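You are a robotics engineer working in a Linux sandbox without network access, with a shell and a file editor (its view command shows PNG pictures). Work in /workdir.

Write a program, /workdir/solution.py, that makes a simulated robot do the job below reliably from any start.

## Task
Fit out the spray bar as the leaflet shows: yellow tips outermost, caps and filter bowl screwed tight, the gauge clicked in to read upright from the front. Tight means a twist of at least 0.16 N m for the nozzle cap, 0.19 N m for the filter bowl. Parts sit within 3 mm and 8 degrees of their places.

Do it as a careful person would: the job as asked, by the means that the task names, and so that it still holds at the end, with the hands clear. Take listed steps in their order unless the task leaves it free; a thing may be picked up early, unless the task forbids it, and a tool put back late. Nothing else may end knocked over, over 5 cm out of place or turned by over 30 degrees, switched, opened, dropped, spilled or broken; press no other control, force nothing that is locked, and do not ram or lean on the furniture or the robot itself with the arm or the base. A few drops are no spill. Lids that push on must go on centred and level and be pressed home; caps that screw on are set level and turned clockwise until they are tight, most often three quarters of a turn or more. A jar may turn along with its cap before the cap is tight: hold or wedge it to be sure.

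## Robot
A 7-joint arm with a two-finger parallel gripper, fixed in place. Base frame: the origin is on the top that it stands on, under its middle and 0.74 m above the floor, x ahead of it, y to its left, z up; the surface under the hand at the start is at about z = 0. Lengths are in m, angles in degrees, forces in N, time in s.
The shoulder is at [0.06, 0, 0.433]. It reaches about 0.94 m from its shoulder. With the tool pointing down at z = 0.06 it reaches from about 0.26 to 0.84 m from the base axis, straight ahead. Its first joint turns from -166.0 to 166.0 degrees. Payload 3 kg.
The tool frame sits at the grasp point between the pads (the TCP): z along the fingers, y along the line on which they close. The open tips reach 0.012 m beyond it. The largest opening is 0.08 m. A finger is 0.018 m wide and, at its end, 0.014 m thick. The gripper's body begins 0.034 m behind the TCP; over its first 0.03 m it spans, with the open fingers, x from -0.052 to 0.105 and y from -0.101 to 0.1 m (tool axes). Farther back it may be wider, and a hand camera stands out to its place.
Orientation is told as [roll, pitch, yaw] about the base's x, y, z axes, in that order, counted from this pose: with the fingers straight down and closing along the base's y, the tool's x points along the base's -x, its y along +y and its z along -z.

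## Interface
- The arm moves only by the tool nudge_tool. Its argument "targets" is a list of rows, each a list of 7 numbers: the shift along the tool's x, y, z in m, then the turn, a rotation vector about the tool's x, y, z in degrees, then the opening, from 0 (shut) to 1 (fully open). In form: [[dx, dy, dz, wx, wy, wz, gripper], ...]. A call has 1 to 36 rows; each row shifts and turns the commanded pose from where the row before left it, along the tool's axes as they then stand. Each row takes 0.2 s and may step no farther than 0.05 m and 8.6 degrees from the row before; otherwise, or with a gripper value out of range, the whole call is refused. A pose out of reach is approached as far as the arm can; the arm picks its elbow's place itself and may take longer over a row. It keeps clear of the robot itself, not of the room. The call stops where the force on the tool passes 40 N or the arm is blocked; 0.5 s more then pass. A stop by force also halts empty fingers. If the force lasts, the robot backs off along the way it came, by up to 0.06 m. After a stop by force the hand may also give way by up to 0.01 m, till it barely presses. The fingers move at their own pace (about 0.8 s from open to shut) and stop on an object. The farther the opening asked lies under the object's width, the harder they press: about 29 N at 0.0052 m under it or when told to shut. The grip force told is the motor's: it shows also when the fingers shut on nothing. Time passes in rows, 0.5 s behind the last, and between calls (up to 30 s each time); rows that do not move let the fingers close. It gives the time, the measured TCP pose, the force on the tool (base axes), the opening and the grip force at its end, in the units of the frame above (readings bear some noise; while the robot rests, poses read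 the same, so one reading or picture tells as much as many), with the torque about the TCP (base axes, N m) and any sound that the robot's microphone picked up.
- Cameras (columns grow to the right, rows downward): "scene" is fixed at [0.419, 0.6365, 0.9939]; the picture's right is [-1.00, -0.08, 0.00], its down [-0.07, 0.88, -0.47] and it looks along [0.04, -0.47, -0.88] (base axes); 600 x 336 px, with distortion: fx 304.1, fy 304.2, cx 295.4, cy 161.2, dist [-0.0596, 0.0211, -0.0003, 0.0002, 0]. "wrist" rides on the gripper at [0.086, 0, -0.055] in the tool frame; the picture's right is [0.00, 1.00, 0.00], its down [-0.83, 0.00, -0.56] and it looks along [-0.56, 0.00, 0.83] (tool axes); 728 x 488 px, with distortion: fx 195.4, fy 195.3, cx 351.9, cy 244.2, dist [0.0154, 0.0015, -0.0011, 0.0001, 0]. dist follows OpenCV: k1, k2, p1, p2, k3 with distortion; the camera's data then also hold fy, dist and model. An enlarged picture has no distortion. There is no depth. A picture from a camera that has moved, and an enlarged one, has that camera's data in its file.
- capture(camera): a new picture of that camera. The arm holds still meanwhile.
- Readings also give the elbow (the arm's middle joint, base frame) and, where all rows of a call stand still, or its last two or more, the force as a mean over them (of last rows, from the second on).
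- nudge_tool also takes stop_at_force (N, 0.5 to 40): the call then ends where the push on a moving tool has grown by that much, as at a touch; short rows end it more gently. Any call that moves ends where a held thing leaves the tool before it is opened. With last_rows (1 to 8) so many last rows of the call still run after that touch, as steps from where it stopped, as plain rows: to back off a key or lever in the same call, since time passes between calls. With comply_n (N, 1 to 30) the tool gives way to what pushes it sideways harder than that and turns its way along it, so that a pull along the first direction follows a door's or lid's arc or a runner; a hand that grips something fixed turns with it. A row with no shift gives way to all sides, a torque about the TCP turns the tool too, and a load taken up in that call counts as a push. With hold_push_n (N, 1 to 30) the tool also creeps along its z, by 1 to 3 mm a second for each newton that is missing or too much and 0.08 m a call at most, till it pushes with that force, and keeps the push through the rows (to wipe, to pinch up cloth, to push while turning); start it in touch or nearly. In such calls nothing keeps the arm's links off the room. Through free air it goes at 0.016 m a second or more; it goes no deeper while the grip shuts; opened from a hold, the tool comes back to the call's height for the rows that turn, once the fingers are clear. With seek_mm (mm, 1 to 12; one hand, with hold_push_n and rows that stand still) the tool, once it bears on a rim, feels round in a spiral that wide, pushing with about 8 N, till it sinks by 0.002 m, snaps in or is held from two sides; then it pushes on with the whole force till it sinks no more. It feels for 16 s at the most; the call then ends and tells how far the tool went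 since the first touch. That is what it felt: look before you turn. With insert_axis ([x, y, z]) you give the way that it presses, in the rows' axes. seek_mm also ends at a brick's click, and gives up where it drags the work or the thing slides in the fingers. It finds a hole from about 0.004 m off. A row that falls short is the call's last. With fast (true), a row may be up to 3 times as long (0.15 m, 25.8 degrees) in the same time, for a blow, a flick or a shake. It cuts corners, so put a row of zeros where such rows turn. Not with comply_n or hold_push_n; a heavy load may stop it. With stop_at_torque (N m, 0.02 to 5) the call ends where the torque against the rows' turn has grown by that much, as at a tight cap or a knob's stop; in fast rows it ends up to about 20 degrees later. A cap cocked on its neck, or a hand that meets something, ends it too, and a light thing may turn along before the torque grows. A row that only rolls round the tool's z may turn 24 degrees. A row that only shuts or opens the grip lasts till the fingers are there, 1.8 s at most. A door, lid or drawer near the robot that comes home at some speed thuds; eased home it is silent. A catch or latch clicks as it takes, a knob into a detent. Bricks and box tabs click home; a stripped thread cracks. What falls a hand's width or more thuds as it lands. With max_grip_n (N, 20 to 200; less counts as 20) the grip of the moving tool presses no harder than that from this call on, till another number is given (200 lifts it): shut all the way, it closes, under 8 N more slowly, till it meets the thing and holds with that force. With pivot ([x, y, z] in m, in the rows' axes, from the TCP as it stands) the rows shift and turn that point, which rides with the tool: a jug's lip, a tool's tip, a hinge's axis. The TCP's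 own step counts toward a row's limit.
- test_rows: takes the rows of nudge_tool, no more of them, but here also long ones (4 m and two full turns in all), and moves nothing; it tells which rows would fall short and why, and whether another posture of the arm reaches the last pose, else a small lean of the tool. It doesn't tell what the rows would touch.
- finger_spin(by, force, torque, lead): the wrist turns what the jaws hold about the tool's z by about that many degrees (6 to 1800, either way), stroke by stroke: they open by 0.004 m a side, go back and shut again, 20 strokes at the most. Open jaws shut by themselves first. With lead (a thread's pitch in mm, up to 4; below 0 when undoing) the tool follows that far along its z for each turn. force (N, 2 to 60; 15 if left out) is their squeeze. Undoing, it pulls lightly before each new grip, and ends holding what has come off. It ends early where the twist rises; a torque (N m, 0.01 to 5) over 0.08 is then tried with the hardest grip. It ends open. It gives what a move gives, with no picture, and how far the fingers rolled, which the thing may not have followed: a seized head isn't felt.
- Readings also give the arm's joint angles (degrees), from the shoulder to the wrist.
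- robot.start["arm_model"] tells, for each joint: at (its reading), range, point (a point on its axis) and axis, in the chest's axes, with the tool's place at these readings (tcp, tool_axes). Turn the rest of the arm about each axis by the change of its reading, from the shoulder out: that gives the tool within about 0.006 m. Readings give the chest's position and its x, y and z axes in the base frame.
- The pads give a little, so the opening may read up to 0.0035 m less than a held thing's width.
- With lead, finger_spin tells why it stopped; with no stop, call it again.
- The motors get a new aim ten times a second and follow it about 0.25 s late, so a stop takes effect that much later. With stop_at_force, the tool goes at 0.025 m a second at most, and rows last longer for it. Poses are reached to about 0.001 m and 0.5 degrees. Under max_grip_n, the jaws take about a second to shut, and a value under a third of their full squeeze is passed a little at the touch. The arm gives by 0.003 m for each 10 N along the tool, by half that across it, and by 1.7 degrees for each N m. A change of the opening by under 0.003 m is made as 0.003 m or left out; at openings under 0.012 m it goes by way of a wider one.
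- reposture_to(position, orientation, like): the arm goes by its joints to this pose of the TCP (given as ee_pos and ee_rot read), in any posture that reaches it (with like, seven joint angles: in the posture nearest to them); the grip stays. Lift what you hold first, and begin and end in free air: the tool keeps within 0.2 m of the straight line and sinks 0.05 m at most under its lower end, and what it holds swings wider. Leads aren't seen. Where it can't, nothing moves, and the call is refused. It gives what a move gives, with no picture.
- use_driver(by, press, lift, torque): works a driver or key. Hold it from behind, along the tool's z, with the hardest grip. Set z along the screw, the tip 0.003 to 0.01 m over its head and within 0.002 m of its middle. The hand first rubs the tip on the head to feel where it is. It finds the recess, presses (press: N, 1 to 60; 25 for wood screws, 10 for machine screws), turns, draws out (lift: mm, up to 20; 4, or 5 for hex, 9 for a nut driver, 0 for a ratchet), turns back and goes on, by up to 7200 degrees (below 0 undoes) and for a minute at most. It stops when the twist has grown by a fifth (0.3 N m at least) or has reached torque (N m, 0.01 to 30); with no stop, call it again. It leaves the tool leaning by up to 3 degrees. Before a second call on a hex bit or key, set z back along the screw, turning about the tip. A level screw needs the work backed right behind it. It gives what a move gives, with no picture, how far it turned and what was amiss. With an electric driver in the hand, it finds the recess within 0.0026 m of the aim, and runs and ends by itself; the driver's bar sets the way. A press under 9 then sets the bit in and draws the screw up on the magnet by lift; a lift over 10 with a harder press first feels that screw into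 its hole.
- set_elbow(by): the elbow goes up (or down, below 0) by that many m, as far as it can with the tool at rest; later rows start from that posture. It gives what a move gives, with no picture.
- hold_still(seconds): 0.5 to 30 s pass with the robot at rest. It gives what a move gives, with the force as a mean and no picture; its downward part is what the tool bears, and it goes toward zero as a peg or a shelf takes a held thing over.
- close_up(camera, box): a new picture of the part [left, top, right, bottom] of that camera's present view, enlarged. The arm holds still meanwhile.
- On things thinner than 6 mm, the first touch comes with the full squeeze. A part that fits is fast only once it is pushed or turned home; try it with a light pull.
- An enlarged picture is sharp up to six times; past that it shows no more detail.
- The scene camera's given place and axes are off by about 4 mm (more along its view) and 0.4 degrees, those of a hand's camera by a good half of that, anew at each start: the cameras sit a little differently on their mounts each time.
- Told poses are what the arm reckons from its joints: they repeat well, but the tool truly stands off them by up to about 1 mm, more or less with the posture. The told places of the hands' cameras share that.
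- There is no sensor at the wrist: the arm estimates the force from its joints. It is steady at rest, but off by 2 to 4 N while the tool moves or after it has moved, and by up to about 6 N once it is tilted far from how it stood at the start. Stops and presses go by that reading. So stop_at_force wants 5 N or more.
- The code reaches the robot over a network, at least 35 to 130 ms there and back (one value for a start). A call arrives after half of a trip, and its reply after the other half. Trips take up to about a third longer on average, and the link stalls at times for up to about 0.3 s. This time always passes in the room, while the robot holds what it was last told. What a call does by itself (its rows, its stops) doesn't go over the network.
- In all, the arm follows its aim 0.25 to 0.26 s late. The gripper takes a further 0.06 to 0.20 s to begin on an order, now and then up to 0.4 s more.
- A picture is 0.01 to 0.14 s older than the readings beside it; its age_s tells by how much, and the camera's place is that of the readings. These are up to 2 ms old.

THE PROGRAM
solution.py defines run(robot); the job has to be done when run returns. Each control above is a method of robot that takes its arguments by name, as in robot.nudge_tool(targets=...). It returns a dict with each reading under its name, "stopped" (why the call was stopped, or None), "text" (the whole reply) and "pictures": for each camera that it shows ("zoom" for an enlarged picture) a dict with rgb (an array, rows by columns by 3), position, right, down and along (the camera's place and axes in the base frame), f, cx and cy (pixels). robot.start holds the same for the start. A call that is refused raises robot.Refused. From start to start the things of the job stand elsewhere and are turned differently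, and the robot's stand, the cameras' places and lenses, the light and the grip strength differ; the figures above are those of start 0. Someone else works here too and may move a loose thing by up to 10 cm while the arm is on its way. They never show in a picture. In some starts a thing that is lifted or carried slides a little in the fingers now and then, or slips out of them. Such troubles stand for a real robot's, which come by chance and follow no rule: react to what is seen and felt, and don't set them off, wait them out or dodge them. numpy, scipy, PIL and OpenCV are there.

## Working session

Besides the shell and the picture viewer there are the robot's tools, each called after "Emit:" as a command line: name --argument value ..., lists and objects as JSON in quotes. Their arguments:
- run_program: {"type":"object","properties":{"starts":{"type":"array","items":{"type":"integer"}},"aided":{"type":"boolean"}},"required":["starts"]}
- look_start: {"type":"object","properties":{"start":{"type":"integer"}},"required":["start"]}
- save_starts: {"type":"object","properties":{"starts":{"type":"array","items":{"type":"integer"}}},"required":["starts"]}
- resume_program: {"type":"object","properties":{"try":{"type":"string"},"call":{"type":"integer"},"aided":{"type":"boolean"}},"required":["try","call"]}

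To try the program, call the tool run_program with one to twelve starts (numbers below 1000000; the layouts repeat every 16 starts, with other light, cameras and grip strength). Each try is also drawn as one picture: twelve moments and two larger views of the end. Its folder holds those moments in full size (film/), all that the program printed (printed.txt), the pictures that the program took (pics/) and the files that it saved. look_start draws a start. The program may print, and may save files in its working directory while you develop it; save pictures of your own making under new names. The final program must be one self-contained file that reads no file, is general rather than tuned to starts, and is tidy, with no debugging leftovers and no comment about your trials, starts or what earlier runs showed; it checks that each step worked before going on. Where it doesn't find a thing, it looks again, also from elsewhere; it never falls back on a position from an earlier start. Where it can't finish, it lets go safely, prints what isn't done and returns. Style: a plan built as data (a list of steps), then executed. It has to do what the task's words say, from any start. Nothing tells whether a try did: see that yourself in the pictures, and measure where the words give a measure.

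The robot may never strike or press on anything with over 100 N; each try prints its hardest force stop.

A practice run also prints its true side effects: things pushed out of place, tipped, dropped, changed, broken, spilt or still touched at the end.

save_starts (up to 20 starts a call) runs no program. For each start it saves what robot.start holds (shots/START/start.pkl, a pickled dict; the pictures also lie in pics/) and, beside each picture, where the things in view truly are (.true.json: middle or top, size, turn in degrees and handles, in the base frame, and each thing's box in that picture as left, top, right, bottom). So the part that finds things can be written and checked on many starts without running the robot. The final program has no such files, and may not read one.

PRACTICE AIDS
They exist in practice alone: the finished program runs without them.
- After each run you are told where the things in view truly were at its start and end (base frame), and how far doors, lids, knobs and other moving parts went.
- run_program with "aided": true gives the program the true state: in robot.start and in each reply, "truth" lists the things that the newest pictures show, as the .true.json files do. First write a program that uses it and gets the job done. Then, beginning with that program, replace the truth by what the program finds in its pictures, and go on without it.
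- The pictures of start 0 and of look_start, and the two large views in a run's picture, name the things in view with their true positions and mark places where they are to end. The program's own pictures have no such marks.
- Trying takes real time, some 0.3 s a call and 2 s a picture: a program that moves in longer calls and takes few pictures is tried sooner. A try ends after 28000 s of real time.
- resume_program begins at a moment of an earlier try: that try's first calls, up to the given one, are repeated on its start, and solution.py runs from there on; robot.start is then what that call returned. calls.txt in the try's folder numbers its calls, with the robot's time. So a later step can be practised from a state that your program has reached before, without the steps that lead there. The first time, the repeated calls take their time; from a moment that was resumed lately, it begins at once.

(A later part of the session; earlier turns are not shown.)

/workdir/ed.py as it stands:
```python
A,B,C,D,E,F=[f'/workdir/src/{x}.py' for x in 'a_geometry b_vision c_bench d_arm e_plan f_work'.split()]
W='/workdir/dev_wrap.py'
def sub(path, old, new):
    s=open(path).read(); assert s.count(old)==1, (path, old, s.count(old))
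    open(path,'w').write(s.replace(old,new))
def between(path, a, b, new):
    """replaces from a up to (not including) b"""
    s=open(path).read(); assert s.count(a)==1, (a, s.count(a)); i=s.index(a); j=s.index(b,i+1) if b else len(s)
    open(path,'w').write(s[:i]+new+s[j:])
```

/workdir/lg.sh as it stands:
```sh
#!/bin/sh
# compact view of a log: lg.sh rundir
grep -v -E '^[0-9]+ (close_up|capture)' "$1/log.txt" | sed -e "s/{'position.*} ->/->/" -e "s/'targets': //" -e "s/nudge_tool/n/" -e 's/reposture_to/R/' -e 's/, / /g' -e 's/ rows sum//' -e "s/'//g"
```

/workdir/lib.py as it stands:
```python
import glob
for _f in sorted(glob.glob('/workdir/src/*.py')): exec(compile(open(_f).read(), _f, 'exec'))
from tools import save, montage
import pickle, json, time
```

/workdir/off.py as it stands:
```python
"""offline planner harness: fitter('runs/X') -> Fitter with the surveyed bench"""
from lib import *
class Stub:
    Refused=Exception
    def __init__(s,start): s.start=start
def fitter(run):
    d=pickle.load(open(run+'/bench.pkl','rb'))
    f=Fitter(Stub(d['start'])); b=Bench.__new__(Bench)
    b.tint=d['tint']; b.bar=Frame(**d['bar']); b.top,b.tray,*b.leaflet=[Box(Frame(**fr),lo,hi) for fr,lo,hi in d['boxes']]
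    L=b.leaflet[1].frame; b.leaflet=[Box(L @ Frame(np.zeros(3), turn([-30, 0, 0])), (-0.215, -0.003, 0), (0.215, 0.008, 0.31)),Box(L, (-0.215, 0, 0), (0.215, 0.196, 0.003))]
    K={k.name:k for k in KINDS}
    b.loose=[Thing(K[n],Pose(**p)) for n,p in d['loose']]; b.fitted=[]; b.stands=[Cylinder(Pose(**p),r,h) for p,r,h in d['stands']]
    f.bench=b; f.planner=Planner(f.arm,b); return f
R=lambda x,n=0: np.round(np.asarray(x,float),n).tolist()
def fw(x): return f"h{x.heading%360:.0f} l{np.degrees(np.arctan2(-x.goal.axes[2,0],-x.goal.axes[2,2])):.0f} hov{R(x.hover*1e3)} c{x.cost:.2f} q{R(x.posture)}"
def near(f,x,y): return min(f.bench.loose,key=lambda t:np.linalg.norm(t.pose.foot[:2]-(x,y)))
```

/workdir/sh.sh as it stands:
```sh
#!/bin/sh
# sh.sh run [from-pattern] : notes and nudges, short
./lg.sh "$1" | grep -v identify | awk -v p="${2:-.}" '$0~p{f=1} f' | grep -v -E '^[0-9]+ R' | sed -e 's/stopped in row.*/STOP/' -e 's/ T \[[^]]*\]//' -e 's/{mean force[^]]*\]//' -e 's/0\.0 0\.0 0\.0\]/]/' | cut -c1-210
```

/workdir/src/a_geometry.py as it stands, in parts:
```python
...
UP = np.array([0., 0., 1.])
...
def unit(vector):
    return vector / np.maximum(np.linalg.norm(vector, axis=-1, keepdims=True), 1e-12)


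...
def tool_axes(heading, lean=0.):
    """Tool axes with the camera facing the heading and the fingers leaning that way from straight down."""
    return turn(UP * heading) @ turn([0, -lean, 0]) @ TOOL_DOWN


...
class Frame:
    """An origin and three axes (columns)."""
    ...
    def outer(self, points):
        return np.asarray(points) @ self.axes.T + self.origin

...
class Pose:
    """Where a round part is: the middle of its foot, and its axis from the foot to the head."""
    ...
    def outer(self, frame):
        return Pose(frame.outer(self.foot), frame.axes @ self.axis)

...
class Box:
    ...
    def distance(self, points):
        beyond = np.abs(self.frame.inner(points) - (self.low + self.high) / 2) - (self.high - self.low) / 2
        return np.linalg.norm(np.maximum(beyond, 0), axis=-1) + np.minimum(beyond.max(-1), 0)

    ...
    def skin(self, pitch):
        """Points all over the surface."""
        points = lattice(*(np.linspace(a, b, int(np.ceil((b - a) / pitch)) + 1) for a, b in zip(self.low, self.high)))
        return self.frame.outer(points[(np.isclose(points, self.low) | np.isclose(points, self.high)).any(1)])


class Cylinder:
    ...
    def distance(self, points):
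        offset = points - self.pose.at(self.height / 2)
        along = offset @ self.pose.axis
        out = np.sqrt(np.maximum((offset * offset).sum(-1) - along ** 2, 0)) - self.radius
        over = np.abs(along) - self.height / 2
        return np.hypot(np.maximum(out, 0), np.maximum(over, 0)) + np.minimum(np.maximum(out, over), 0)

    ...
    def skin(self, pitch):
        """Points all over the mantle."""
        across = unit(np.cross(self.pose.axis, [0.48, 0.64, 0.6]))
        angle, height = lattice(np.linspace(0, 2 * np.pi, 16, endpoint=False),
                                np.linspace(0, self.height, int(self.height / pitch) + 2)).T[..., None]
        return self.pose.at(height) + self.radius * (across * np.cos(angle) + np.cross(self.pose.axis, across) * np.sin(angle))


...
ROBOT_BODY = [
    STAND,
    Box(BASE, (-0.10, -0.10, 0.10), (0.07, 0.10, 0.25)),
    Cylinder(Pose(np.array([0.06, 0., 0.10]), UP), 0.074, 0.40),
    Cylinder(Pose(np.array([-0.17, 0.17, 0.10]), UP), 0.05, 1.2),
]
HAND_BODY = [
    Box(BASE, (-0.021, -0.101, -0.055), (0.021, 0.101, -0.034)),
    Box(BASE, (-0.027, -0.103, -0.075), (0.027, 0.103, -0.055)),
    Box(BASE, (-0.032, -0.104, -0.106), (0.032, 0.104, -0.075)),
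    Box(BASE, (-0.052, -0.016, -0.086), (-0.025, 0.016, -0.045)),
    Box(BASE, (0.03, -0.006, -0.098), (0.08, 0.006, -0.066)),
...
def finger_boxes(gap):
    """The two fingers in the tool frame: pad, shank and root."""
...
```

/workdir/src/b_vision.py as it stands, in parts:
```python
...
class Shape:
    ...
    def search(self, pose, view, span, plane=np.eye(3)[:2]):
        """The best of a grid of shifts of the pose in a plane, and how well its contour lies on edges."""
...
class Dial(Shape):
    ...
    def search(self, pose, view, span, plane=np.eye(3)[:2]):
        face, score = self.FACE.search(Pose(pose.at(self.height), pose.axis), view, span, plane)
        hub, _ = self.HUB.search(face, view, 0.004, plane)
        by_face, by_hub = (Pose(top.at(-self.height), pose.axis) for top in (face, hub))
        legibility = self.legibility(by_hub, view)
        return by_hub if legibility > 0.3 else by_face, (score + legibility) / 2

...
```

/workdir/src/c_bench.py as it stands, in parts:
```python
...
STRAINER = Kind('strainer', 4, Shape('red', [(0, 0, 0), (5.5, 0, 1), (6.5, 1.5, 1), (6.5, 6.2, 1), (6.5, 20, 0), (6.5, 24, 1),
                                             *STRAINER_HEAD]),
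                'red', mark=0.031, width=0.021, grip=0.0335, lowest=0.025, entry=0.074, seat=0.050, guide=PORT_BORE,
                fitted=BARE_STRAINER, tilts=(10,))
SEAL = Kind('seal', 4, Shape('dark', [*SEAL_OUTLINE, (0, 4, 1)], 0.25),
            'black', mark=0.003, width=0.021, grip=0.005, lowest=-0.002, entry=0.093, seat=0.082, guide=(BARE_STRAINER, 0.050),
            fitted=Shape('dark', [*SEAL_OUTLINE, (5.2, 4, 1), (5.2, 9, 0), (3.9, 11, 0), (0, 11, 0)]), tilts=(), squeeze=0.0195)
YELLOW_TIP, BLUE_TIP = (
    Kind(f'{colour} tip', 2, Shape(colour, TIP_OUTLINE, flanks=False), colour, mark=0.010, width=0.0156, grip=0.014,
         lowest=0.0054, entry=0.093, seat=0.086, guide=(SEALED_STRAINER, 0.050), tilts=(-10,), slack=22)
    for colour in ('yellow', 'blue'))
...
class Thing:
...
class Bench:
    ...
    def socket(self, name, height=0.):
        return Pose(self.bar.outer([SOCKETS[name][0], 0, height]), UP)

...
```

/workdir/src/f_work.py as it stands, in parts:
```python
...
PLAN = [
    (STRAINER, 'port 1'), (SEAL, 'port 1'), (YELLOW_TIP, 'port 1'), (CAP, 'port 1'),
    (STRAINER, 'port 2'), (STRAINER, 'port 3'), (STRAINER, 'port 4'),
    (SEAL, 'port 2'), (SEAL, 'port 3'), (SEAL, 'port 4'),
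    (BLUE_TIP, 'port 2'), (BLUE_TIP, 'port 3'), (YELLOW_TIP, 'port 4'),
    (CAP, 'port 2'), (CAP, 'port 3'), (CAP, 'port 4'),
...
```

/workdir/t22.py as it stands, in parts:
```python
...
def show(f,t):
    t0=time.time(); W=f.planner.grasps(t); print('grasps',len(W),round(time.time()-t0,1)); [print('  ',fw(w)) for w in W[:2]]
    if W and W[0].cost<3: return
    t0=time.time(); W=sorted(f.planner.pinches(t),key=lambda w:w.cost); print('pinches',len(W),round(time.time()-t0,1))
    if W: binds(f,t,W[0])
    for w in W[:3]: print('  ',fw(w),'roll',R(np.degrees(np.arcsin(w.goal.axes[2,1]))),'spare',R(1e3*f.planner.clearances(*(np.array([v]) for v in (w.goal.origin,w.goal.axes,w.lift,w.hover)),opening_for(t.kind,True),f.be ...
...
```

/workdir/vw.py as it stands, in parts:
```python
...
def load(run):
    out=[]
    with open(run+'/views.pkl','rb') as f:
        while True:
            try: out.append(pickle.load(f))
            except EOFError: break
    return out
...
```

```bash
cd /workdir && cat > t26.py <<'EOF'
from off import *
import re
out=pickle.load(open('runs/031_start2/probe.pkl','rb'))
print(out[0][4][:700])
for h,l,s,t,text in out:
    m=re.search(r'row (\d+)[^\n]*?the arm would meet the robot.s body; short by ([\d.]+)',text)
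    if not m: print(h,l,s,text[:160]); continue
    k,short=int(m[1])-1,float(m[2]); p=s+(t-s)*k/30-unit(t-s)*short
    F=Frame(p,tool_axes(h,l)); o2=[]
    for i,b in enumerate(HAND_BODY+finger_boxes(.038)):
        pts=F.outer(b.skin(.003))
        for j,o in enumerate(ROBOT_BODY[:3]):
            d=o.distance(pts); o2.append((R(d.min()*1e3,1),i,j,R(pts[d.argmin()]*1e3)))
    print(h,l,R(p*1e3),min(o for o in o2 if o[2]==0),min(o for o in o2 if o[2]==2))
EOF
python t26.py
```

```text
would fall short: row 22, 23, 24, 25, 26, 27, 28, 29, 30, 31 (row 22: the arm would meet the robot's body; short by 0.009 m and 0.0 degrees; no clear posture reaches the last pose from here)
0 -55 [175.0, 0.0, 60.0] (15.1, 6, 0, [160.0, -34.0, 60.0]) (22.7, 5, 2, [157.0, 0.0, 167.0])
0 -55 [171.0, 0.0, 30.0] (32.1, 6, 0, [164.0, -34.0, 36.0]) (18.7, 5, 2, [153.0, 0.0, 137.0])
0 -55 [169.0, 0.0, 100.0] (8.7, 6, 0, [154.0, -34.0, 100.0]) (16.4, 5, 2, [150.0, 0.0, 207.0])
0 -55 [168.0, 40.0, 30.0] (29.9, 7, 0, [167.0, -1.0, 42.0]) (18.8, 5, 2, [149.0, 25.0, 137.0])
0 -55 [155.0, 70.0, 30.0] (22.2, 7, 0, [157.0, 29.0, 43.0]) (20.7, 5, 2, [137.0, 55.0, 137.0])
0 -55 [125.0, 100.0, 30.0] (-4.5, 0, 0, [140.0, -1.0, 67.0]) (22.8, 5, 2, [106.0, 85.0, 137.0])
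0 -55 [126.0, 150.0, 30.0] (-3.2, 0, 0, [142.0, 49.0, 67.0]) (36.4, 1, 2, [156.0, 47.0, 84.0])
0 -55 [126.0, -120.0, 30.0] (-3.2, 0, 0, [142.0, -126.0, 67.0]) (28.3, 1, 2, [156.0, -17.0, 84.0])
0 -40 [131.0, 150.0, 20.0] (-3.6, 4, 0, [141.0, 144.0, 97.0]) (31.3, 1, 2, [148.0, 47.0, 82.0])
0 -20 [222.0, 150.0, 20.0] (-0.6, 5, 0, [144.0, 135.0, 100.0]) (82.1, 5, 2, [138.0, 135.0, 125.0])
0 -20 [229.0, 0.0, 20.0] (5.8, 5, 0, [151.0, -15.0, 103.0]) (11.3, 5, 2, [145.0, 0.0, 125.0])
0 -40 [197.0, 0.0, 20.0] (18.1, 5, 0, [151.0, -15.0, 119.0]) (17.2, 5, 2, [151.0, 0.0, 119.0])
180 30 [171.0, 150.0, 20.0] (3.5, 3, 0, [148.0, 166.0, 85.0]) (53.8, 1, 2, [175.0, 47.0, 81.0])
180 30 [170.0, 0.0, 20.0] (2.5, 3, 0, [147.0, 16.0, 85.0]) (19.2, 3, 2, [150.0, 1.0, 90.0])
20 -55 [162.0, 50.0, 30.0] (-2.9, 0, 0, [142.0, 150.0, 67.0]) (20.4, 5, 2, [149.0, 32.0, 137.0])
-90 -40 [80.0, -126.0, 20.0] (-0.4, 4, 0, [74.0, -132.0, 101.0]) (6.4, 5, 2, [65.0, -80.0, 119.0])
90 30 [80.0, -155.0, 20.0] (0.5, 3, 0, [96.0, -132.0, 85.0]) (60.4, 3, 2, [64.0, -132.0, 85.0])
```

```bash
cd /workdir
python - <<'EOF'
from ed import *
sub(A,'''    Cylinder(Pose(np.array([0.06, 0., 0.10]), UP), 0.074, 0.40),
''','''    Cylinder(Pose(np.array([0.06, 0., 0.10]), UP), 0.074, 0.40),
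    Cylinder(Pose(np.array([0.06, 0., 0.10]), UP), 0.094, 0.13),  # the berth that the arm gives its own base
''')
EOF
cat > t27.py <<'EOF'
from off import *
from t22 import show
f=fitter('runs/030_start2'); t=near(f,.155,.063); t.pose.foot[2]=0
f.bench.loose=[x for x in f.bench.loose if x is t or x.kind not in (STRAINER,SEAL,BLUE_TIP,YELLOW_TIP)]
f.bench.fitted=[Thing(k,f.bench.socket(s,k.seat),s) for k,s in PLAN[:12]]
show(f,t)
f.bench.loose.remove(near(f,.19,.125)); print('no gauge'); show(f,t)
f=fitter('runs/030_start7'); t=near(f,.171,.033); t.pose.foot[2]=0
f.bench.loose=[x for x in f.bench.loose if x is t or x.kind not in (STRAINER,SEAL,BLUE_TIP,YELLOW_TIP)]
f.bench.fitted=[Thing(k,f.bench.socket(s,k.seat),s) for k,s in PLAN[:12]]
print('layout 7',[(x.kind.name,R(x.pose.foot*1e3)) for x in f.bench.loose]); show(f,t)
EOF
python t27.py; ./sh.sh runs/030_start7 'fit .yellow tip port 4' | sed -n '30,75p'
```

```text
grasps 0 0.1
pinches 0 23.6
no gauge
grasps 0 0.0
pinches 107 23.1
     [(4.4, 'cyl[301.0, 101.0, 0.0]', 2, [-32.0, 60.0, -94.0]), (4.7, 'box[357.0, 21.0, 46.0]', 1, [-32.0, 104.0, -83.0]), (4.9, 'cyl[155.0, 63.0, 0.0]', 0, [-1.0, -19.0, 4.0]), (5.0, 'cyl[191.0, 125.0, 0.0]', 0, [-10.0, 65.0, -34.0]), (5.0, 'cyl[60.0, 0.0, 100.0]', 0, [98.0, -15.0, -47.0])]
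   h348 l-52 hov[92.0, -13.0, 72.0] c-4.47 q[-4.0, 28.0, 9.0, 153.0, 9.0, 52.0, 11.0] roll -5.0 spare [4.5] bite [4.8] [-8.6, -2.7, 11.0]
   h350 l-56 hov[106.0, -16.0, 72.0] c-4.02 q[-6.0, 30.0, 9.0, 148.0, 7.0, 58.0, 8.0] roll -2.0 spare [3.0] bite [3.2] [-11.2, -2.3, 12.2]
   h350 l-56 hov[106.0, -16.0, 72.0] c-4.02 q[-6.0, 30.0, 9.0, 148.0, 7.0, 58.0, 8.0] roll -2.0 spare [3.0] bite [3.2] [-11.2, -2.3, 12.2]
layout 7 [('filter element', [398.0, 283.0, 1.0]), ('filter bowl', [213.0, 383.0, 25.0]), ('yellow tip', [172.0, 32.0, 0.0]), ('cap', [316.0, -55.0, 1.0]), ('cap', [489.0, -72.0, 1.0]), ('cap', [337.0, 37.0, 1.0]), ('cap', [462.0, 50.0, 1.0]), ('gauge', [191.0, 126.0, 7.0])]
grasps 0 0.1
pinches 199 24.0
     [(6.4, 'cyl[172.0, 32.0, 0.0]', 0, [1.0, 19.0, 12.0]), (6.4, 'cyl[191.0, 126.0, 7.0]', 0, [-6.0, -93.0, -34.0]), (6.6, 'top', 0, [9.0, 34.0, 12.0]), (7.0, 'stand', 0, [-21.0, 101.0, -34.0]), (8.1, 'cyl[60.0, 0.0, 100.0]', 0, [-52.0, 16.0, -52.0])]
   h163 l34 hov[45.0, -18.0, 72.0] c-4.86 q[-62.0, 28.0, 38.0, 169.0, -38.0, 29.0, -147.0] roll -3.0 spare [6.5] bite [3.1] [1.4, 2.2, 14.2]
   h164 l34 hov[46.0, -18.0, 72.0] c-4.86 q[-63.0, 28.0, 39.0, 169.0, -37.0, 30.0, -149.0] roll -4.0 spare [6.7] bite [3.1] [2.9, 1.1, 14.1]
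   h165 l34 hov[45.0, -18.0, 72.0] c-4.80 q[-63.0, 28.0, 38.0, 169.0, -37.0, 29.0, -150.0] roll -5.0 spare [7.1] bite [3.2] [2.9, 0.7, 13.9]
602 n {1 [-0.6 0.0 -0.7 ] g 38.0} -> 867.2 [0.257 -0.0007 0.0976] [10.9 50.0 -6.1] F [0.7 1.1 2.5] gap 0.0377 0.1    
603 n {12 [0.0 -0.0 113.9 ] g 38.0 stop_at_force: 10} -> 871.8 [0.1864 0.0254 0.0359] [10.9 50.0 -6.0] F [1.4 1.1 3.5] gap 0.0377 0.1   {out of reach approached as far as the arm can: "row 11 (row 11: the arm w
604 n {5 [0.3 0.2 16.4 -0.2 -0.1 0.2] g 38.0 stop_at_force: 10} -> 872.6 [0.1864 0.0254 0.036] [10.9 50.0 -6.0] F [1.4 1.1 3.5] gap 0.0377 0.2   {out of reach approached as far as the arm can: "row 1 (row 1: th
  # locate SyellowP[171.6 32.0 -0.0]->(P[171.9 32.1 -0.2] 1) TRUE tip d[-0.9 0.9 0.2] tilt 0 yaw -118.0
607 n {1 [0.0 0.0 0.0 ] g 0.0} -> 875.0 [0.1864 0.0254 0.0359] [10.9 50.0 -6.0] F [1.3 1.2 3.4] gap 0.0 21.0   } 
608 n {1 [0.0 0.0 0.0 ] g 38.0} -> 876.2 [0.1864 0.0254 0.0359] [10.9 50.0 -6.0] F [1.3 1.1 3.5] gap 0.0379 0.1   } 
609 n {5 [0.2 -0.3 -97.7 ] g 38.0} -> 877.8 [0.2565 -0.0019 0.0978] [10.9 49.9 -6.1] F [0.7 0.3 1.6] gap 0.0379 0.1    
  # !! TROUBLE in take the fingers missed the yellow tip
  # > recover ()
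610 hold_still {seconds: 2.0} -> 880.4 [0.2567 -0.0018 0.0979] [10.9 50.0 -6.1] F [1.1 -0.2 1.6] gap 0.0379 0.0   } 
  # > look_at ([0.257 -0.002 0.098] 0.22)
612 n {1 [0.0 0.0 0.0 ] g 80.0} -> 883.2 [0.4203 -0.0037 0.2198] [-0.2 14.9 -0.6] F [0.5 1.4 0.0] gap 0.0799 0.0   } 
  # notice 0 0 0 0 3 1 1 1
  # > search (yellow tip)
  # > look_at ([0.283 0.034 0.0] 0.24)
616 n {1 [0.0 0.0 0.0 ] g 80.0} -> 886.4 [0.4156 0.0531 0.2394] [-0.2 14.9 8.4] F [-0.3 1.1 2.0] gap 0.0799 0.1   } 
  # notice 0 0 1 0 3 1 1 1
  # choose (yellow tip port 4) -> (yellow tipP[170.6 32.1 0.0] Way(ASKEW at [177.7 31.1 22.0] h162 l33 hov[43.0 -18.0 72.0] c-3.98 q[-62.0 28.0 37.0 170.0 -40.0 27.0 -146.0])) 30.2s
  # > take (yellow tipP[170.6 32.1 0.0] Way(ASKEW at [177.7 31.1 22.0] h162 l33 hov[43.0 -18.0 72.0] c-3.98 q[-62.0 28.0 37.0 170.0 -40.0 27.0 -146.0]))
621 n {1 [0.0 0.0 0.0 ] g 38.0} -> 920.0 [0.4156 0.0531 0.2393] [-0.2 14.9 8.4] F [-0.3 1.1 2.2] gap 0.0377 0.1   } 
  # notice 0 0 1 0 3 1 1 1
  # locate SyellowP[170.6 32.1 0.0]->(P[167.3 34.0 -1.4] 1) TRUE tip d[3.7 -1.0 1.4] tilt 0 yaw -118.0
627 n {1 [-3.1 -0.7 2.1 ] g 38.0} -> 927.5 [0.2173 0.0148 0.0937] [-4.0 -32.6 164.5] F [1.6 0.6 1.8] gap 0.0377 0.1    
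628 n {9 [-0.0 0.0 85.6 ] g 38.0 stop_at_force: 10} -> 932.0 [0.1742 0.0321 0.022] [-4.1 -32.6 164.5] F [0.9 0.1 3.0] gap 0.0377 0.1    
629 n {1 [0.0 0.0 0.0 ] g 38.0 stop_at_force: 10} -> 932.8 [0.1743 0.0321 0.0221] [-4.1 -32.5 164.5] F [0.9 0.0 2.9] gap 0.0377 0.1   } 
  # locate SyellowP[167.3 34.0 -1.4]->(P[164.4 35.5 -0.8] 0.793) TRUE tip d[6.6 -2.5 0.8] tilt 0 yaw -118.0
632 n {1 [0.0 0.0 0.0 ] g 0.0} -> 935.2 [0.1743 0.0321 0.0222] [-4.1 -32.5 164.5] F [0.8 0.2 3.5] gap 0.0146 26.8   } 
633 n {5 [0.0 -0.0 -85.6 ] g 0.0} -> 936.8 [0.2167 0.0153 0.0936] [-4.0 -32.6 164.5] F [0.4 -0.1 -0.4] gap 0.0146 27.2    
  # measure_load like 0.79 d[0.4 1.0 84.8] P[3.5 1.1 24.9]ax[-0.537 -0.06 -0.841] lean 32.6 tilt 0.1 TRUE none
  # way_to_socket (port 4) -> None 
  # > set_down ()
  # > lower (Way(at [349.9 -163.4 22.9] h162 l33 hov[0.0 0.0 72.0] c0.66 q[-25.0 27.0 -3.0 142.0 -2.0 44.0 -189.0]) [0.34 -0.16 0.0])
  # measure_load like 0.79 d[-148.0 -128.9 189.3] P[3.5 1.1 24.9]ax[-0.537 -0.06 -0.841] lean 32.6 tilt 0.4 TRUE none
636 n {7 [35.6 3.9 55.5 ] g 0.0 stop_at_force: 10} -> 942.7 [0.3501 -0.1636 0.0289] [-3.7 -32.6 164.3] F [0.5 -0.7 3.4] gap 0.0146 26.6    
637 n {4 [3.8 0.4 5.9 ] g 0.0 stop_at_force: 6} -> 944.1 [0.3498 -0.1636 0.0223] [-3.7 -32.6 164.3] F [-0.1 0.6 2.0] gap 0.0146 27.1    
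638 n {1 [0.0 0.0 0.0 ] g 38.0} -> 945.3 [0.3497 -0.1641 0.0216] [-4.0 -32.5 164.5] F [2.0 -0.3 1.9] gap 0.0377 0.1   } 
639 n {1 [-3.8 -0.4 -5.9 ] g 38.0} -> 946.1 [0.3492 -0.164 0.029] [-4.0 -32.5 164.5] F [1.5 0.0 0.0] gap 0.0377 0.0    
640 n {4 [-35.6 -3.9 -55.5 ] g 38.0} -> 947.5 [0.3497 -0.1641 0.0947] [-4.0 -32.5 164.5] F [0.2 0.4 1.8] gap 0.0377 0.1    
  # notice 0 0 1 0 3 1 1 1
  # > search (yellow tip)
  # choose (yellow tip port 4) -> (yellow tipP[345.7 -161.0 0.1] Way(at [346.2 -161.3 18.9] h330 l-10 hov[0.0 0.0 72.0] c0.00 q[-30.0 22.0 0.0 158.0 0.0 10.0 0.0])) 5.5s
  # > take (yellow tipP[345.7 -161.0 0.1] Way(at [346.2 -161.3 18.9] h330 l-10 hov[0.0 0.0 72.0] c0.00 q[-30.0 22.0 0.0 158.0 0.0 10.0 0.0]))
645 n {1 [0.0 0.0 0.0 ] g 32.0} -> 956.5 [0.3499 -0.1641 0.0945] [-4.0 -32.5 164.5] F [0.3 0.4 1.9] gap 0.0316 0.2   } 
  # notice 0 0 1 0 3 1 1 1
  # locate SyellowP[345.7 -161.0 0.1]->(P[347.5 -162.7 0.6] 1) TRUE tip d[-0.5 0.7 -0.6] tilt 0 yaw -118.0
652 n {1 [-2.2 -0.5 -0.9 ] g 32.0} -> 965.9 [0.3478 -0.1634 0.0904] [0.0 10.1 -30.1] F [0.3 0.2 1.1] gap 0.0316 0.1    
```

```bash
cd /workdir && ./sh.sh runs/030_start5 'fit .blue tip port 2' | sed -n '76,96p'; ./sh.sh runs/030_start7 'fit .blue tip port 3' | sed -n '14,36p'; python vw.py runs/030_start5 463 474 485 -n
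```

```text
517 n {1 [0.0 0.0 -4.5 ] g 0.0 stop_at_force: 18} -> 747.4 [0.4005 0.1803 0.0214] [0.1 -0.1 29.9] F [1.7 0.8 -0.6] gap 0.0146 39.1    
518 n {1 [0.0 0.0 0.0 ] g 0.0} -> 748.2 [0.4005 0.1804 0.0215] [0.1 -0.1 29.9] F [1.6 0.7 -0.5] gap 0.0146 39.2   } 
519 n {4 [0.0 0.0 -67.7 ] g 0.0} -> 749.6 [0.4004 0.1799 0.0891] [0.1 -0.1 29.9] F [1.7 0.6 -2.5] gap 0.0146 38.4    
  # measure_load like 1.00 d[-0.1 -0.2 -0.3] P[-0.3 0.0 17.5]ax[-0.002 0.0 -1.0] lean 0.1 tilt 0.1 TRUE tip d[-0.8 -0.2 0.7] tilt 0 yaw 37.0
  # way_to_socket (port 2) -> Way(at [421.7 -1.6 103.5] h300 l0 hov[3.0 -4.0 23.0] c0.13 q[-1.0 17.0 -0.0 160.0 -0.0 3.0 59.0]) 
  # > put (port 2 Way(at [421.7 -1.6 103.5] h300 l0 hov[3.0 -4.0 23.0] c0.13 q[-1.0 17.0 -0.0 160.0 -0.0 3.0 59.0]))
  # measure_load like 1.00 d[-0.5 -1.0 -0.0] P[-0.3 0.0 17.5]ax[-0.002 0.0 -1.0] lean 0.1 tilt 0.2 TRUE tip d[-0.4 1.1 -0.0] tilt 0 yaw -53.0
  # locate SredP[421.9 -1.9 50.0]->(P[421.8 -2.3 50.2] 0.585) TRUE strainer d[0.2 0.3 0.3] tilt 0 yaw 27.0
528 n {2 [4.7 -0.3 12.0 -0.0 0.0 -0.0] g 0.0} -> 758.1 [0.4217 -0.002 0.1149] [-0.1 -0.2 -60.0] F [1.4 0.1 1.1] gap 0.0146 38.9    
529 n {3 [0.0 0.0 8.0 ] g 0.0 stop_at_force: 7.0} -> 759.3 [0.4213 -0.0019 0.106] [-0.3 -0.1 -60.0] F [1.0 0.1 -0.5] gap 0.0146 38.8    
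530 n {6 [0.0 0.0 6.1 ] g 0.0 stop_at_force: 7.0} -> 761.1 [0.4222 -0.002 0.1034] [-0.2 -0.1 -60.0] F [0.9 0.3 -0.3] gap 0.0146 38.7 STOP
  # seat (F[421.6 -2.0 103.5] h300.0) -> True 
531 n {1 [0.0 0.0 0.0 ] g 32.0} -> 762.3 [0.4222 -0.002 0.1034] [-0.2 -0.1 -60.0] F [0.5 0.3 -0.9] gap 0.0316 0.0   } 
532 n {2 [-0.0 -0.0 -11.1 ] g 32.0} -> 763.3 [0.4212 -0.002 0.1142] [-0.2 -0.1 -60.0] F [0.2 1.7 -2.0] gap 0.0316 0.0    
533 n {1 [-5.0 -0.0 -12.0 ] g 32.0} -> 764.1 [0.4238 -0.0061 0.126] [-0.2 -0.1 -60.0] F [-0.4 2.0 -2.5] gap 0.0316 0.1    
  # locate SblueP[421.8 -2.3 86.0]->(P[421.6 -1.9 87.0]ax[-0.002 0.006 1.0] 1) TRUE tip d[0.4 0.8 -1.0] tilt 0 yaw -53.0
  # > fit (blue tip port 3)
  # > search (blue tip)
  # choose (blue tip port 3) -> (blue tipP[226.9 -338.5 -1.6] Way(at [227.2 -339.0 17.2] h300 l-10 hov[0.0 0.0 74.0] c0.02 q[-62.0 25.0 -1.0 149.0 -1.0 15.0 -3.0])) 6.0s
  # > take (blue tipP[226.9 -338.5 -1.6] Way(at [227.2 -339.0 17.2] h300 l-10 hov[0.0 0.0 74.0] c0.02 q[-62.0 25.0 -1.0 149.0 -1.0 15.0 -3.0]))
536 n {1 [0.0 0.0 0.0 ] g 32.0} -> 772.3 [0.4237 -0.006 0.1262] [-0.2 -0.1 -60.0] F [0.3 2.1 -2.5] gap 0.0316 0.3   } 
482 n {1 [0.0 0.0 0.0 ] g 0.0} -> 667.6 [0.2812 0.0475 0.0235] [-0.1 20.2 -90.2] F [-0.5 -0.1 1.0] gap 0.0146 27.7   } 
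483 n {4 [23.3 0.0 -64.0 ] g 0.0} -> 669.0 [0.281 0.0471 0.0915] [-0.1 20.1 -90.2] F [0.9 0.1 0.4] gap 0.0146 27.2    
  # measure_load like 1.00 d[-0.6 -1.0 -0.4] P[-3.9 0.0 17.8]ax[0.386 0.0 -0.923] lean -22.7 tilt 2.5 TRUE tip d[-0.3 -1.2 -2.2] tilt 0 yaw -71.0
  # way_to_socket (port 3) -> Way(at [304.1 235.5 103.9] h40 l-23 hov[11.0 10.0 23.0] c0.04 q[43.0 19.0 1.0 147.0 2.0 37.0 2.0]) 
  # > put (port 3 Way(at [304.1 235.5 103.9] h40 l-23 hov[11.0 10.0 23.0] c0.04 q[43.0 19.0 1.0 147.0 2.0 37.0 2.0]))
  # measure_load like 1.00 d[-0.4 0.1 -0.3] P[-3.9 0.0 17.8]ax[0.386 0.0 -0.923] lean -22.7 tilt 0.2 TRUE tip d[-0.1 0.7 -2.8] tilt 3 yaw 59.0
  # locate SredP[301.5 233.4 50.0]->(P[300.8 233.5 49.5] 0.755) TRUE strainer d[-0.8 -0.5 1.0] tilt 0 yaw 96.0
492 n {3 [9.7 0.6 17.1 ] g 0.0} -> 678.5 [0.3029 0.2356 0.1148] [-0.1 22.8 40.1] F [1.9 -0.5 1.0] gap 0.0146 26.9    
493 n {3 [-3.1 -0.0 7.4 ] g 0.0 stop_at_force: 7.0} -> 679.7 [0.303 0.2355 0.1068] [-0.1 22.8 40.0] F [0.8 -0.7 2.1] gap 0.0146 26.9    
494 n {6 [-2.4 -0.0 5.6 ] g 0.0 stop_at_force: 7.0} -> 681.1 [0.3034 0.2359 0.1067] [-0.2 22.7 40.0] F [0.5 -1.2 2.6] gap 0.0146 26.6 STOP
  # seat (F[303.3 235.6 103.9] h40.0) -> False 
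495 n {2 [3.2 -0.0 -7.6 ] g 0.0 stop_at_force: 18} -> 682.1 [0.303 0.2356 0.1143] [-0.2 22.8 40.0] F [-1.3 -0.8 0.9] gap 0.0146 26.7    
496 n {1 [0.0 0.0 0.0 ] g 0.0} -> 682.9 [0.303 0.2356 0.1142] [-0.2 22.8 40.0] F [-1.3 -0.8 1.0] gap 0.0146 27.1   } 
497 n {1 [-9.2 -0.1 -16.9 ] g 0.0} -> 683.6 [0.3148 0.2454 0.1267] [-0.2 22.8 40.0] F [-0.3 -0.8 0.1] gap 0.0146 27.5    
  # !! TROUBLE in put the blue tip does not go into place
  # > recover ()
498 hold_still {seconds: 2.0} -> 686.2 [0.315 0.2453 0.1268] [-0.2 22.8 40.0] F [-0.2 -0.8 0.1] gap 0.0146 27.3   } 
  # way_to_socket (port 3) -> Way(at [302.7 236.5 103.9] h70 l-23 hov[5.0 14.0 23.0] c0.16 q[55.0 19.0 -7.0 148.0 -11.0 35.0 -12.0]) 
  # > put (port 3 Way(at [302.7 236.5 103.9] h70 l-23 hov[5.0 14.0 23.0] c0.16 q[55.0 19.0 -7.0 148.0 -11.0 35.0 -12.0]))
  # measure_load like 1.00 d[-0.6 0.3 -0.4] P[-3.9 0.0 17.8]ax[0.386 0.0 -0.923] lean -22.7 tilt 0.1 TRUE tip d[-0.9 0.6 -2.6] tilt 3 yaw 89.0
  # locate SredP[301.5 233.4 50.0]->(P[301.2 234.4 49.7] 0.794) TRUE strainer d[-1.2 -0.4 0.8] tilt 0 yaw 96.0
504 n {3 [8.4 0.7 16.5 ] g 0.0} -> 691.3 [0.3022 0.2383 0.1149] [-0.1 22.7 69.9] F [-0.5 0.5 -1.7] gap 0.0146 27.1    
505 n {3 [-3.1 0.0 7.4 ] g 0.0 stop_at_force: 7.0} -> 692.6 [0.3022 0.2376 0.1103] [-0.1 22.6 69.8] F [-0.6 -1.1 0.7] gap 0.0146 27.2 STOP
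```

View /workdir/v/a.png

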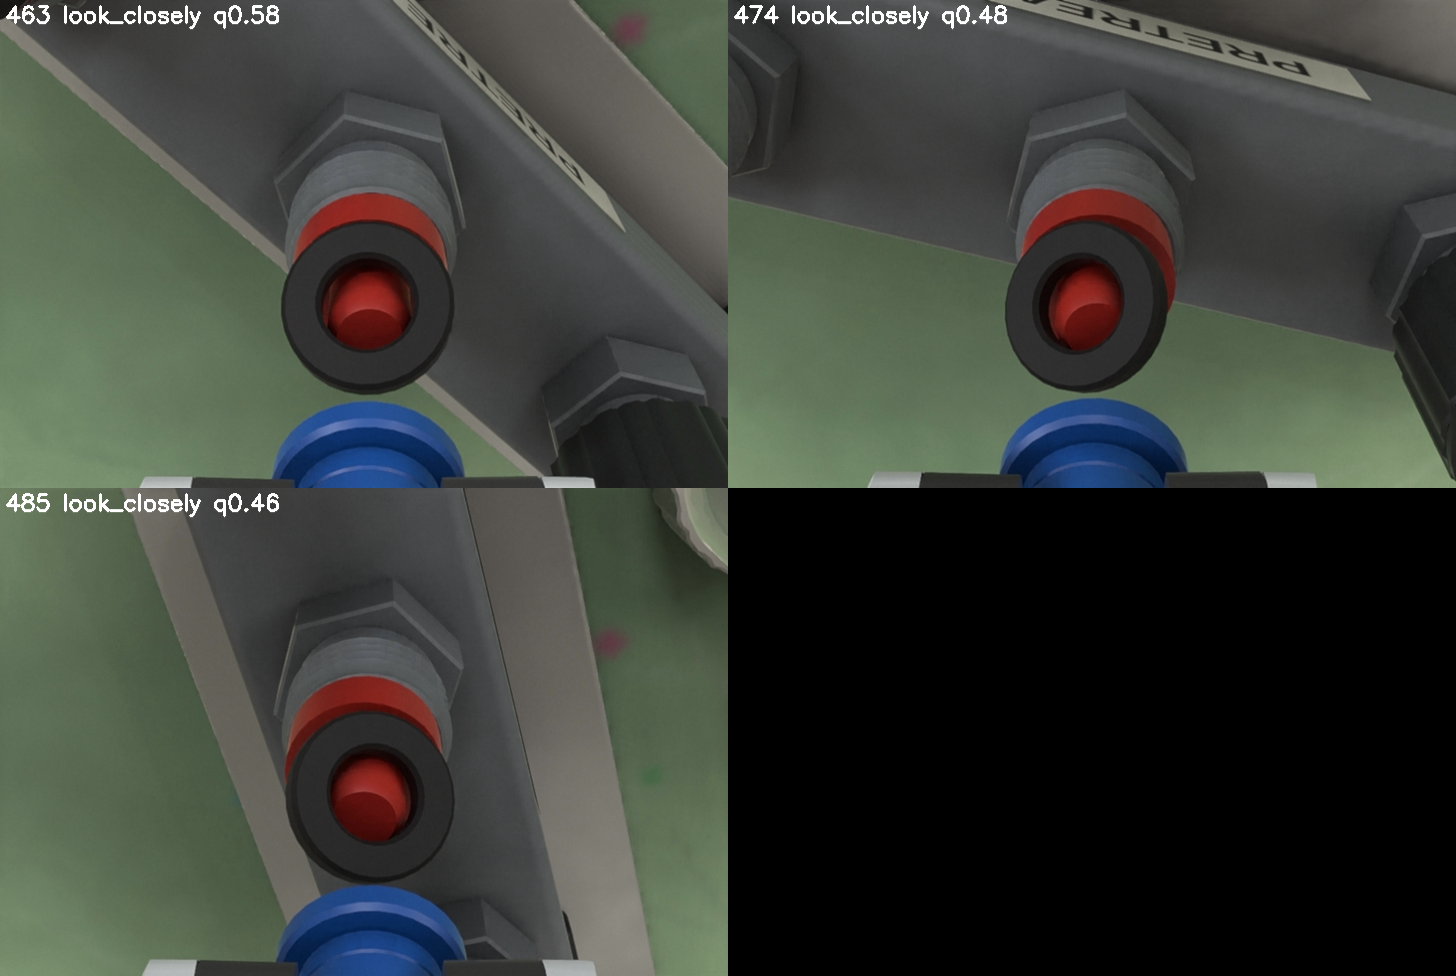

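```bash
cd /workdir && ./sh.sh runs/030_start5 'fit .seal port 2' | sed -n '4,30p'; for r in runs/030_start*; do echo $r; grep -A40 '> fit (seal' $r/log.txt | grep -E 'locate Sdark.* 82\.0\]->' | sed 's/.*->//' | cut -c1-120; done
```

```text
  # > take (sealP[624.0 223.1 14.8] Way(at [624.0 223.1 24.8] h20 l-0 hov[0.0 0.0 57.0] c0.37 q[22.0 44.0 -0.0 110.0 -0.0 25.0 2.0]))
343 n {1 [0.0 0.0 0.0 ] g 32.0} -> 535.9 [0.3351 -0.0952 0.1281] [0.1 0.3 -19.9] F [0.5 1.5 -1.1] gap 0.032 0.0   } 
  # notice 0 3 1 2 3 1 1 1
  # locate SdarkP[624.0 223.1 14.8]->(P[623.8 221.7 14.6] 1) TRUE seal d[-0.8 0.3 0.4] tilt 0 yaw -135.0
350 n {1 [0.7 -1.3 0.2 ] g 32.0} -> 544.4 [0.6237 0.2213 0.0818] [0.1 -0.1 19.9] F [1.2 1.3 -0.5] gap 0.032 0.1    
351 n {5 [0.0 0.0 47.2 ] g 32.0 stop_at_force: 10} -> 546.9 [0.6238 0.2216 0.0347] [0.1 -0.1 19.9] F [0.7 -0.5 -0.7] gap 0.032 0.0    
352 n {3 [0.0 0.0 10.0 ] g 32.0 stop_at_force: 10} -> 548.1 [0.6236 0.2213 0.0246] [0.1 -0.1 19.9] F [1.0 0.6 -0.4] gap 0.032 0.0    
  # locate SdarkP[623.8 221.7 14.6]->(P[624.1 221.7 15.4] 0.948) TRUE seal d[-1.1 0.3 -0.4] tilt 0 yaw -135.0
355 n {1 [0.0 0.0 0.0 ] g 19.5} -> 551.0 [0.6237 0.2213 0.0247] [0.1 -0.1 19.9] F [1.0 0.6 -0.4] gap 0.0207 4.4   } 
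356 n {3 [0.0 0.0 -10.2 ] g 19.5 stop_at_force: 18} -> 552.2 [0.6237 0.2211 0.0353] [0.1 -0.1 19.9] F [0.9 0.4 -2.1] gap 0.0207 5.3    
357 n {1 [0.0 0.0 0.0 ] g 19.5} -> 553.0 [0.6238 0.2212 0.0352] [0.1 -0.1 19.9] F [0.9 0.5 -2.1] gap 0.0207 4.8   } 
358 n {3 [0.0 0.0 -47.2 ] g 19.5} -> 554.2 [0.6238 0.2217 0.0821] [0.1 -0.1 19.9] F [1.3 0.9 -0.4] gap 0.0207 4.6    
  # measure_load like 1.00 d[0.1 -0.6 -0.3] P[-3.3 -0.0 10.0]ax[0.019 -0.0 -1.0] lean -1.1 tilt 1.2 TRUE seal d[-3.1 -1.8 2.0] tilt 6 yaw -136.0
  # way_to_socket (port 2) -> Way(at [418.8 -1.9 92.1] h0 l-1 hov[5.0 0.0 27.0] c0.01 q[-0.0 18.0 -0.0 159.0 -0.0 4.0 -0.0]) 
  # > put (port 2 Way(at [418.8 -1.9 92.1] h0 l-1 hov[5.0 0.0 27.0] c0.01 q[-0.0 18.0 -0.0 159.0 -0.0 4.0 -0.0]))
  # measure_load like 0.94 d[0.3 -0.5 -0.2] P[-3.3 -0.0 10.0]ax[0.019 -0.0 -1.0] lean -1.1 tilt 0.2 TRUE seal d[-3.1 -0.1 2.0] tilt 5 yaw -156.0
  # locate SredP[421.9 -1.9 50.0]->(P[422.7 -1.9 50.2] 1) TRUE strainer d[0.3 -0.1 0.3] tilt 0 yaw 29.0
367 n {2 [4.0 0.0 12.1 ] g 19.5} -> 562.7 [0.4194 -0.0018 0.1073] [-0.2 1.0 -0.1] F [0.3 0.6 -0.3] gap 0.0207 5.0    
368 n {4 [-0.2 0.0 12.0 ] g 19.5 stop_at_force: 7.0} -> 564.1 [0.4203 -0.0014 0.0961] [-0.2 1.0 0.0] F [0.6 0.0 1.9] gap 0.0207 4.4    
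369 n {6 [-0.1 0.0 7.1 -0.2 0.1 -0.0] g 19.5 stop_at_force: 7.0} -> 565.4 [0.4197 -0.0017 0.0943] [-0.2 1.1 -0.1] F [0.1 0.5 0.5] gap 0.0204 3.9 STOP
  # seat (F[419.6 -1.9 92.1] h0.0) -> True 
370 n {1 [0.0 0.0 0.0 ] g 32.0} -> 566.4 [0.4198 -0.0017 0.0943] [-0.2 1.1 -0.1] F [0.3 0.6 -0.1] gap 0.0325 0.1   } 
371 n {2 [0.2 -0.0 -12.8 ] g 32.0} -> 567.5 [0.4198 -0.0014 0.1069] [-0.2 1.1 -0.1] F [0.7 0.5 -1.9] gap 0.0325 0.0    
372 n {1 [-4.8 -0.0 -12.1 ] g 32.0} -> 568.3 [0.4246 -0.0022 0.1196] [-0.2 1.1 -0.1] F [1.2 1.0 -1.5] gap 0.0325 0.0    
  # locate SdarkP[422.7 -1.9 82.0]->(P[422.6 -2.0 82.2]ax[0.019 0.004 1.0] 0.532) TRUE seal d[-2.7 -0.0 3.3] tilt 47 yaw -154.0
  # > fit (seal port 3)
  # > search (seal)
runs/030_start2
(P[299.8, 362.9, 82.7]ax[-0.019, -0.014, 1.0] 0.914) TRUE seal d[0.3, 0.2, -4.2] tilt 0 yaw -105.0
(P[300.1, 297.7, 82.5]ax[-0.019, -0.008, 1.0] 0.922) TRUE seal d[-0.0, -0.7, -4.0] tilt 0 yaw -110.0
(P[299.1, 232.6, 83.9]ax[0.007, 0.012, 1.0] 1) TRUE seal d[0.9, 0.3, -5.4] tilt 0 yaw -120.0
(P[298.7, 167.1, 83.1]ax[-0.007, 0.037, 0.999] 0.944) TRUE seal d[1.3, -0.3, -4.6] tilt 0 yaw -132.0
runs/030_start3
(P[462.9, -298.6, 82.3]ax[-0.006, -0.002, 1.0] 0.929) TRUE seal d[0.1, -0.4, -3.8] tilt 0 yaw 170.0
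(P[396.5, -299.2, 83.6]ax[0.026, 0.028, 0.999] 0.944) TRUE seal d[0.3, -1.9, -5.1] tilt 0 yaw 158.0
(P[332.2, -298.5, 82.7]ax[-0.003, 0.03, 1.0] 0.93) TRUE seal d[-0.2, -1.7, -4.2] tilt 0 yaw 148.0
(P[268.7, -298.5, 82.3]ax[-0.004, 0.024, 1.0] 0.985) TRUE seal d[-0.7, -0.7, -3.8] tilt 0 yaw 139.0
runs/030_start4
(P[299.4, 162.4, 82.1] 0.955) TRUE seal d[0.6, -0.4, -3.6] tilt 0 yaw -120.0
runs/030_start5
(P[468.0, 44.0, 82.8]ax[-0.018, 0.001, 1.0] 0.952) TRUE seal d[0.1, 0.0, -4.3] tilt 0 yaw -134.0
(P[422.6, -2.0, 82.2]ax[0.019, 0.004, 1.0] 0.532) TRUE seal d[-2.7, -0.0, 3.3] tilt 47 yaw -154.0
(P[375.8, -47.7, 82.9]ax[0.014, -0.006, 1.0] 0.959) TRUE seal d[0.1, 0.8, -4.4] tilt 0 yaw -166.0
(P[329.4, -93.5, 84.0]ax[0.004, -0.003, 1.0] 0.979) TRUE seal d[1.6, -0.4, -5.5] tilt 0 yaw -176.0
runs/030_start6
(P[468.2, 43.7, 83.1]ax[-0.026, 0.004, 1.0] 0.919) TRUE seal d[0.9, 0.3, -4.6] tilt 0 yaw -146.0
(P[421.9, -2.3, 82.9]ax[-0.024, 0.004, 1.0] 0.915) TRUE seal d[0.2, 0.2, -4.4] tilt 0 yaw -156.0
(P[375.7, -47.9, 83.1]ax[0.018, 0.003, 1.0] 0.966) TRUE seal d[0.2, -0.1, -4.6] tilt 0 yaw -165.0
(P[329.4, -94.1, 84.5]ax[-0.005, 0.005, 1.0] 0.997) TRUE seal d[1.6, 0.1, -6.0] tilt 0 yaw -177.0
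runs/030_start7
(P[301.0, 363.0, 83.6]ax[-0.028, 0.017, 0.999] 0.948) TRUE seal d[0.1, -0.1, -5.0] tilt 0 yaw -97.0
(P[300.7, 298.0, 83.2]ax[-0.014, -0.013, 1.0] 0.944) TRUE seal d[-0.6, -0.9, -4.7] tilt 0 yaw -110.0
(P[300.1, 233.2, 83.0]ax[0.004, 0.011, 1.0] 0.973) TRUE seal d[-1.2, -0.3, -4.5] tilt 0 yaw -127.0
(P[300.5, 168.7, 83.4] 0.976) TRUE seal d[-0.5, 0.3, -4.9] tilt 0 yaw -80.0
```

```bash
cd /workdir && cat vw.py | head -60; python vw.py runs/030_start5 360 364 374 -s 2>&1 | tail -2; python vw.py runs/030_start5 360 364 374
```

```text
"""viewer: vw.py rundir call [call ...] -> v/a.png ; list: vw.py rundir"""
import sys, pickle, numpy as np, cv2
from lib import *
def load(run):
    out=[]
    with open(run+'/views.pkl','rb') as f:
        while True:
            try: out.append(pickle.load(f))
            except EOFError: break
    return out
def mkview(d):
    pic=dict(d['pic']); pic['rgb']=cv2.imdecode(pic.pop('jpg'),cv2.IMREAD_COLOR)
    tool=Frame(**d['tool'])
    v=View(pic,Frame(**d['camera']),[Box(tool@b.frame,b.low,b.high) for b in finger_boxes(d['gap'])+HAND_BODY[:1]]); v.tool=tool; v.rgb=pic['rgb']; v.call=d['call']; v.name=d['name']; v.gap=d['gap']
    return v
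def views_of(run):
    return {d['call']:d for d in load(run) if 'pic' in d}
def draw(v,pairs,img=None,scale=1):
    img=v.rgb.copy() if img is None else img
    for shape,pose,col in pairs:
        p=shape.contour(pose,v)[0]
        for x,y in v.project(p): cv2.circle(img,(int(round(x*16)),int(round(y*16))),14,col,-1,cv2.LINE_AA,4)
    return img
def sheet(imgs,cols=3,size=(546,366),out='v/a.png'):
    imgs=[cv2.resize(i,size,interpolation=cv2.INTER_AREA) for i in imgs]
    cols=min(cols,len(imgs))
    while len(imgs)%cols: imgs.append(np.zeros_like(imgs[0]))
    cv2.imwrite(out,np.vstack([np.hstack(imgs[k:k+cols]) for k in range(0,len(imgs),cols)])[...,::-1])
if __name__=='__main__':
    D=load(sys.argv[1]); args=[a for a in sys.argv[2:] if not a.startswith('-')]
    if not args:
        print(' '.join(f"{d['call']}:{d['name'][:9]}" for d in D if 'pic' in d and d['name']!='find_new')); sys.exit()
    imgs=[]
    for c in map(int,args):
        d=min((d for d in D if 'pic' in d),key=lambda d:abs(d['call']-c)); v=mkview(d)
        fits=[f for f in D if f.get('fit')==d['call']]
        img=v.rgb.copy()
        if '-g' in sys.argv: img=(255*(img/255.)**.55).astype(np.uint8)
        if fits and '-n' not in sys.argv:
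            f=max(fits,key=lambda f:f['q']); img=draw(v,[(Shape(*f['shape']),Pose(**f['pose']),(255,0,255))],img)
        cv2.putText(img,f"{d['call']} {d['name']}"+(f" q{max(f['q'] for f in fits):.2f}" if fits else ''),(5,22),0,.75,(255,255,255),2)
        imgs.append(img)
    sheet(imgs,*((2,(728,488)) if len(imgs)<=4 and '-s' not in sys.argv else (3,(485,325))))
```

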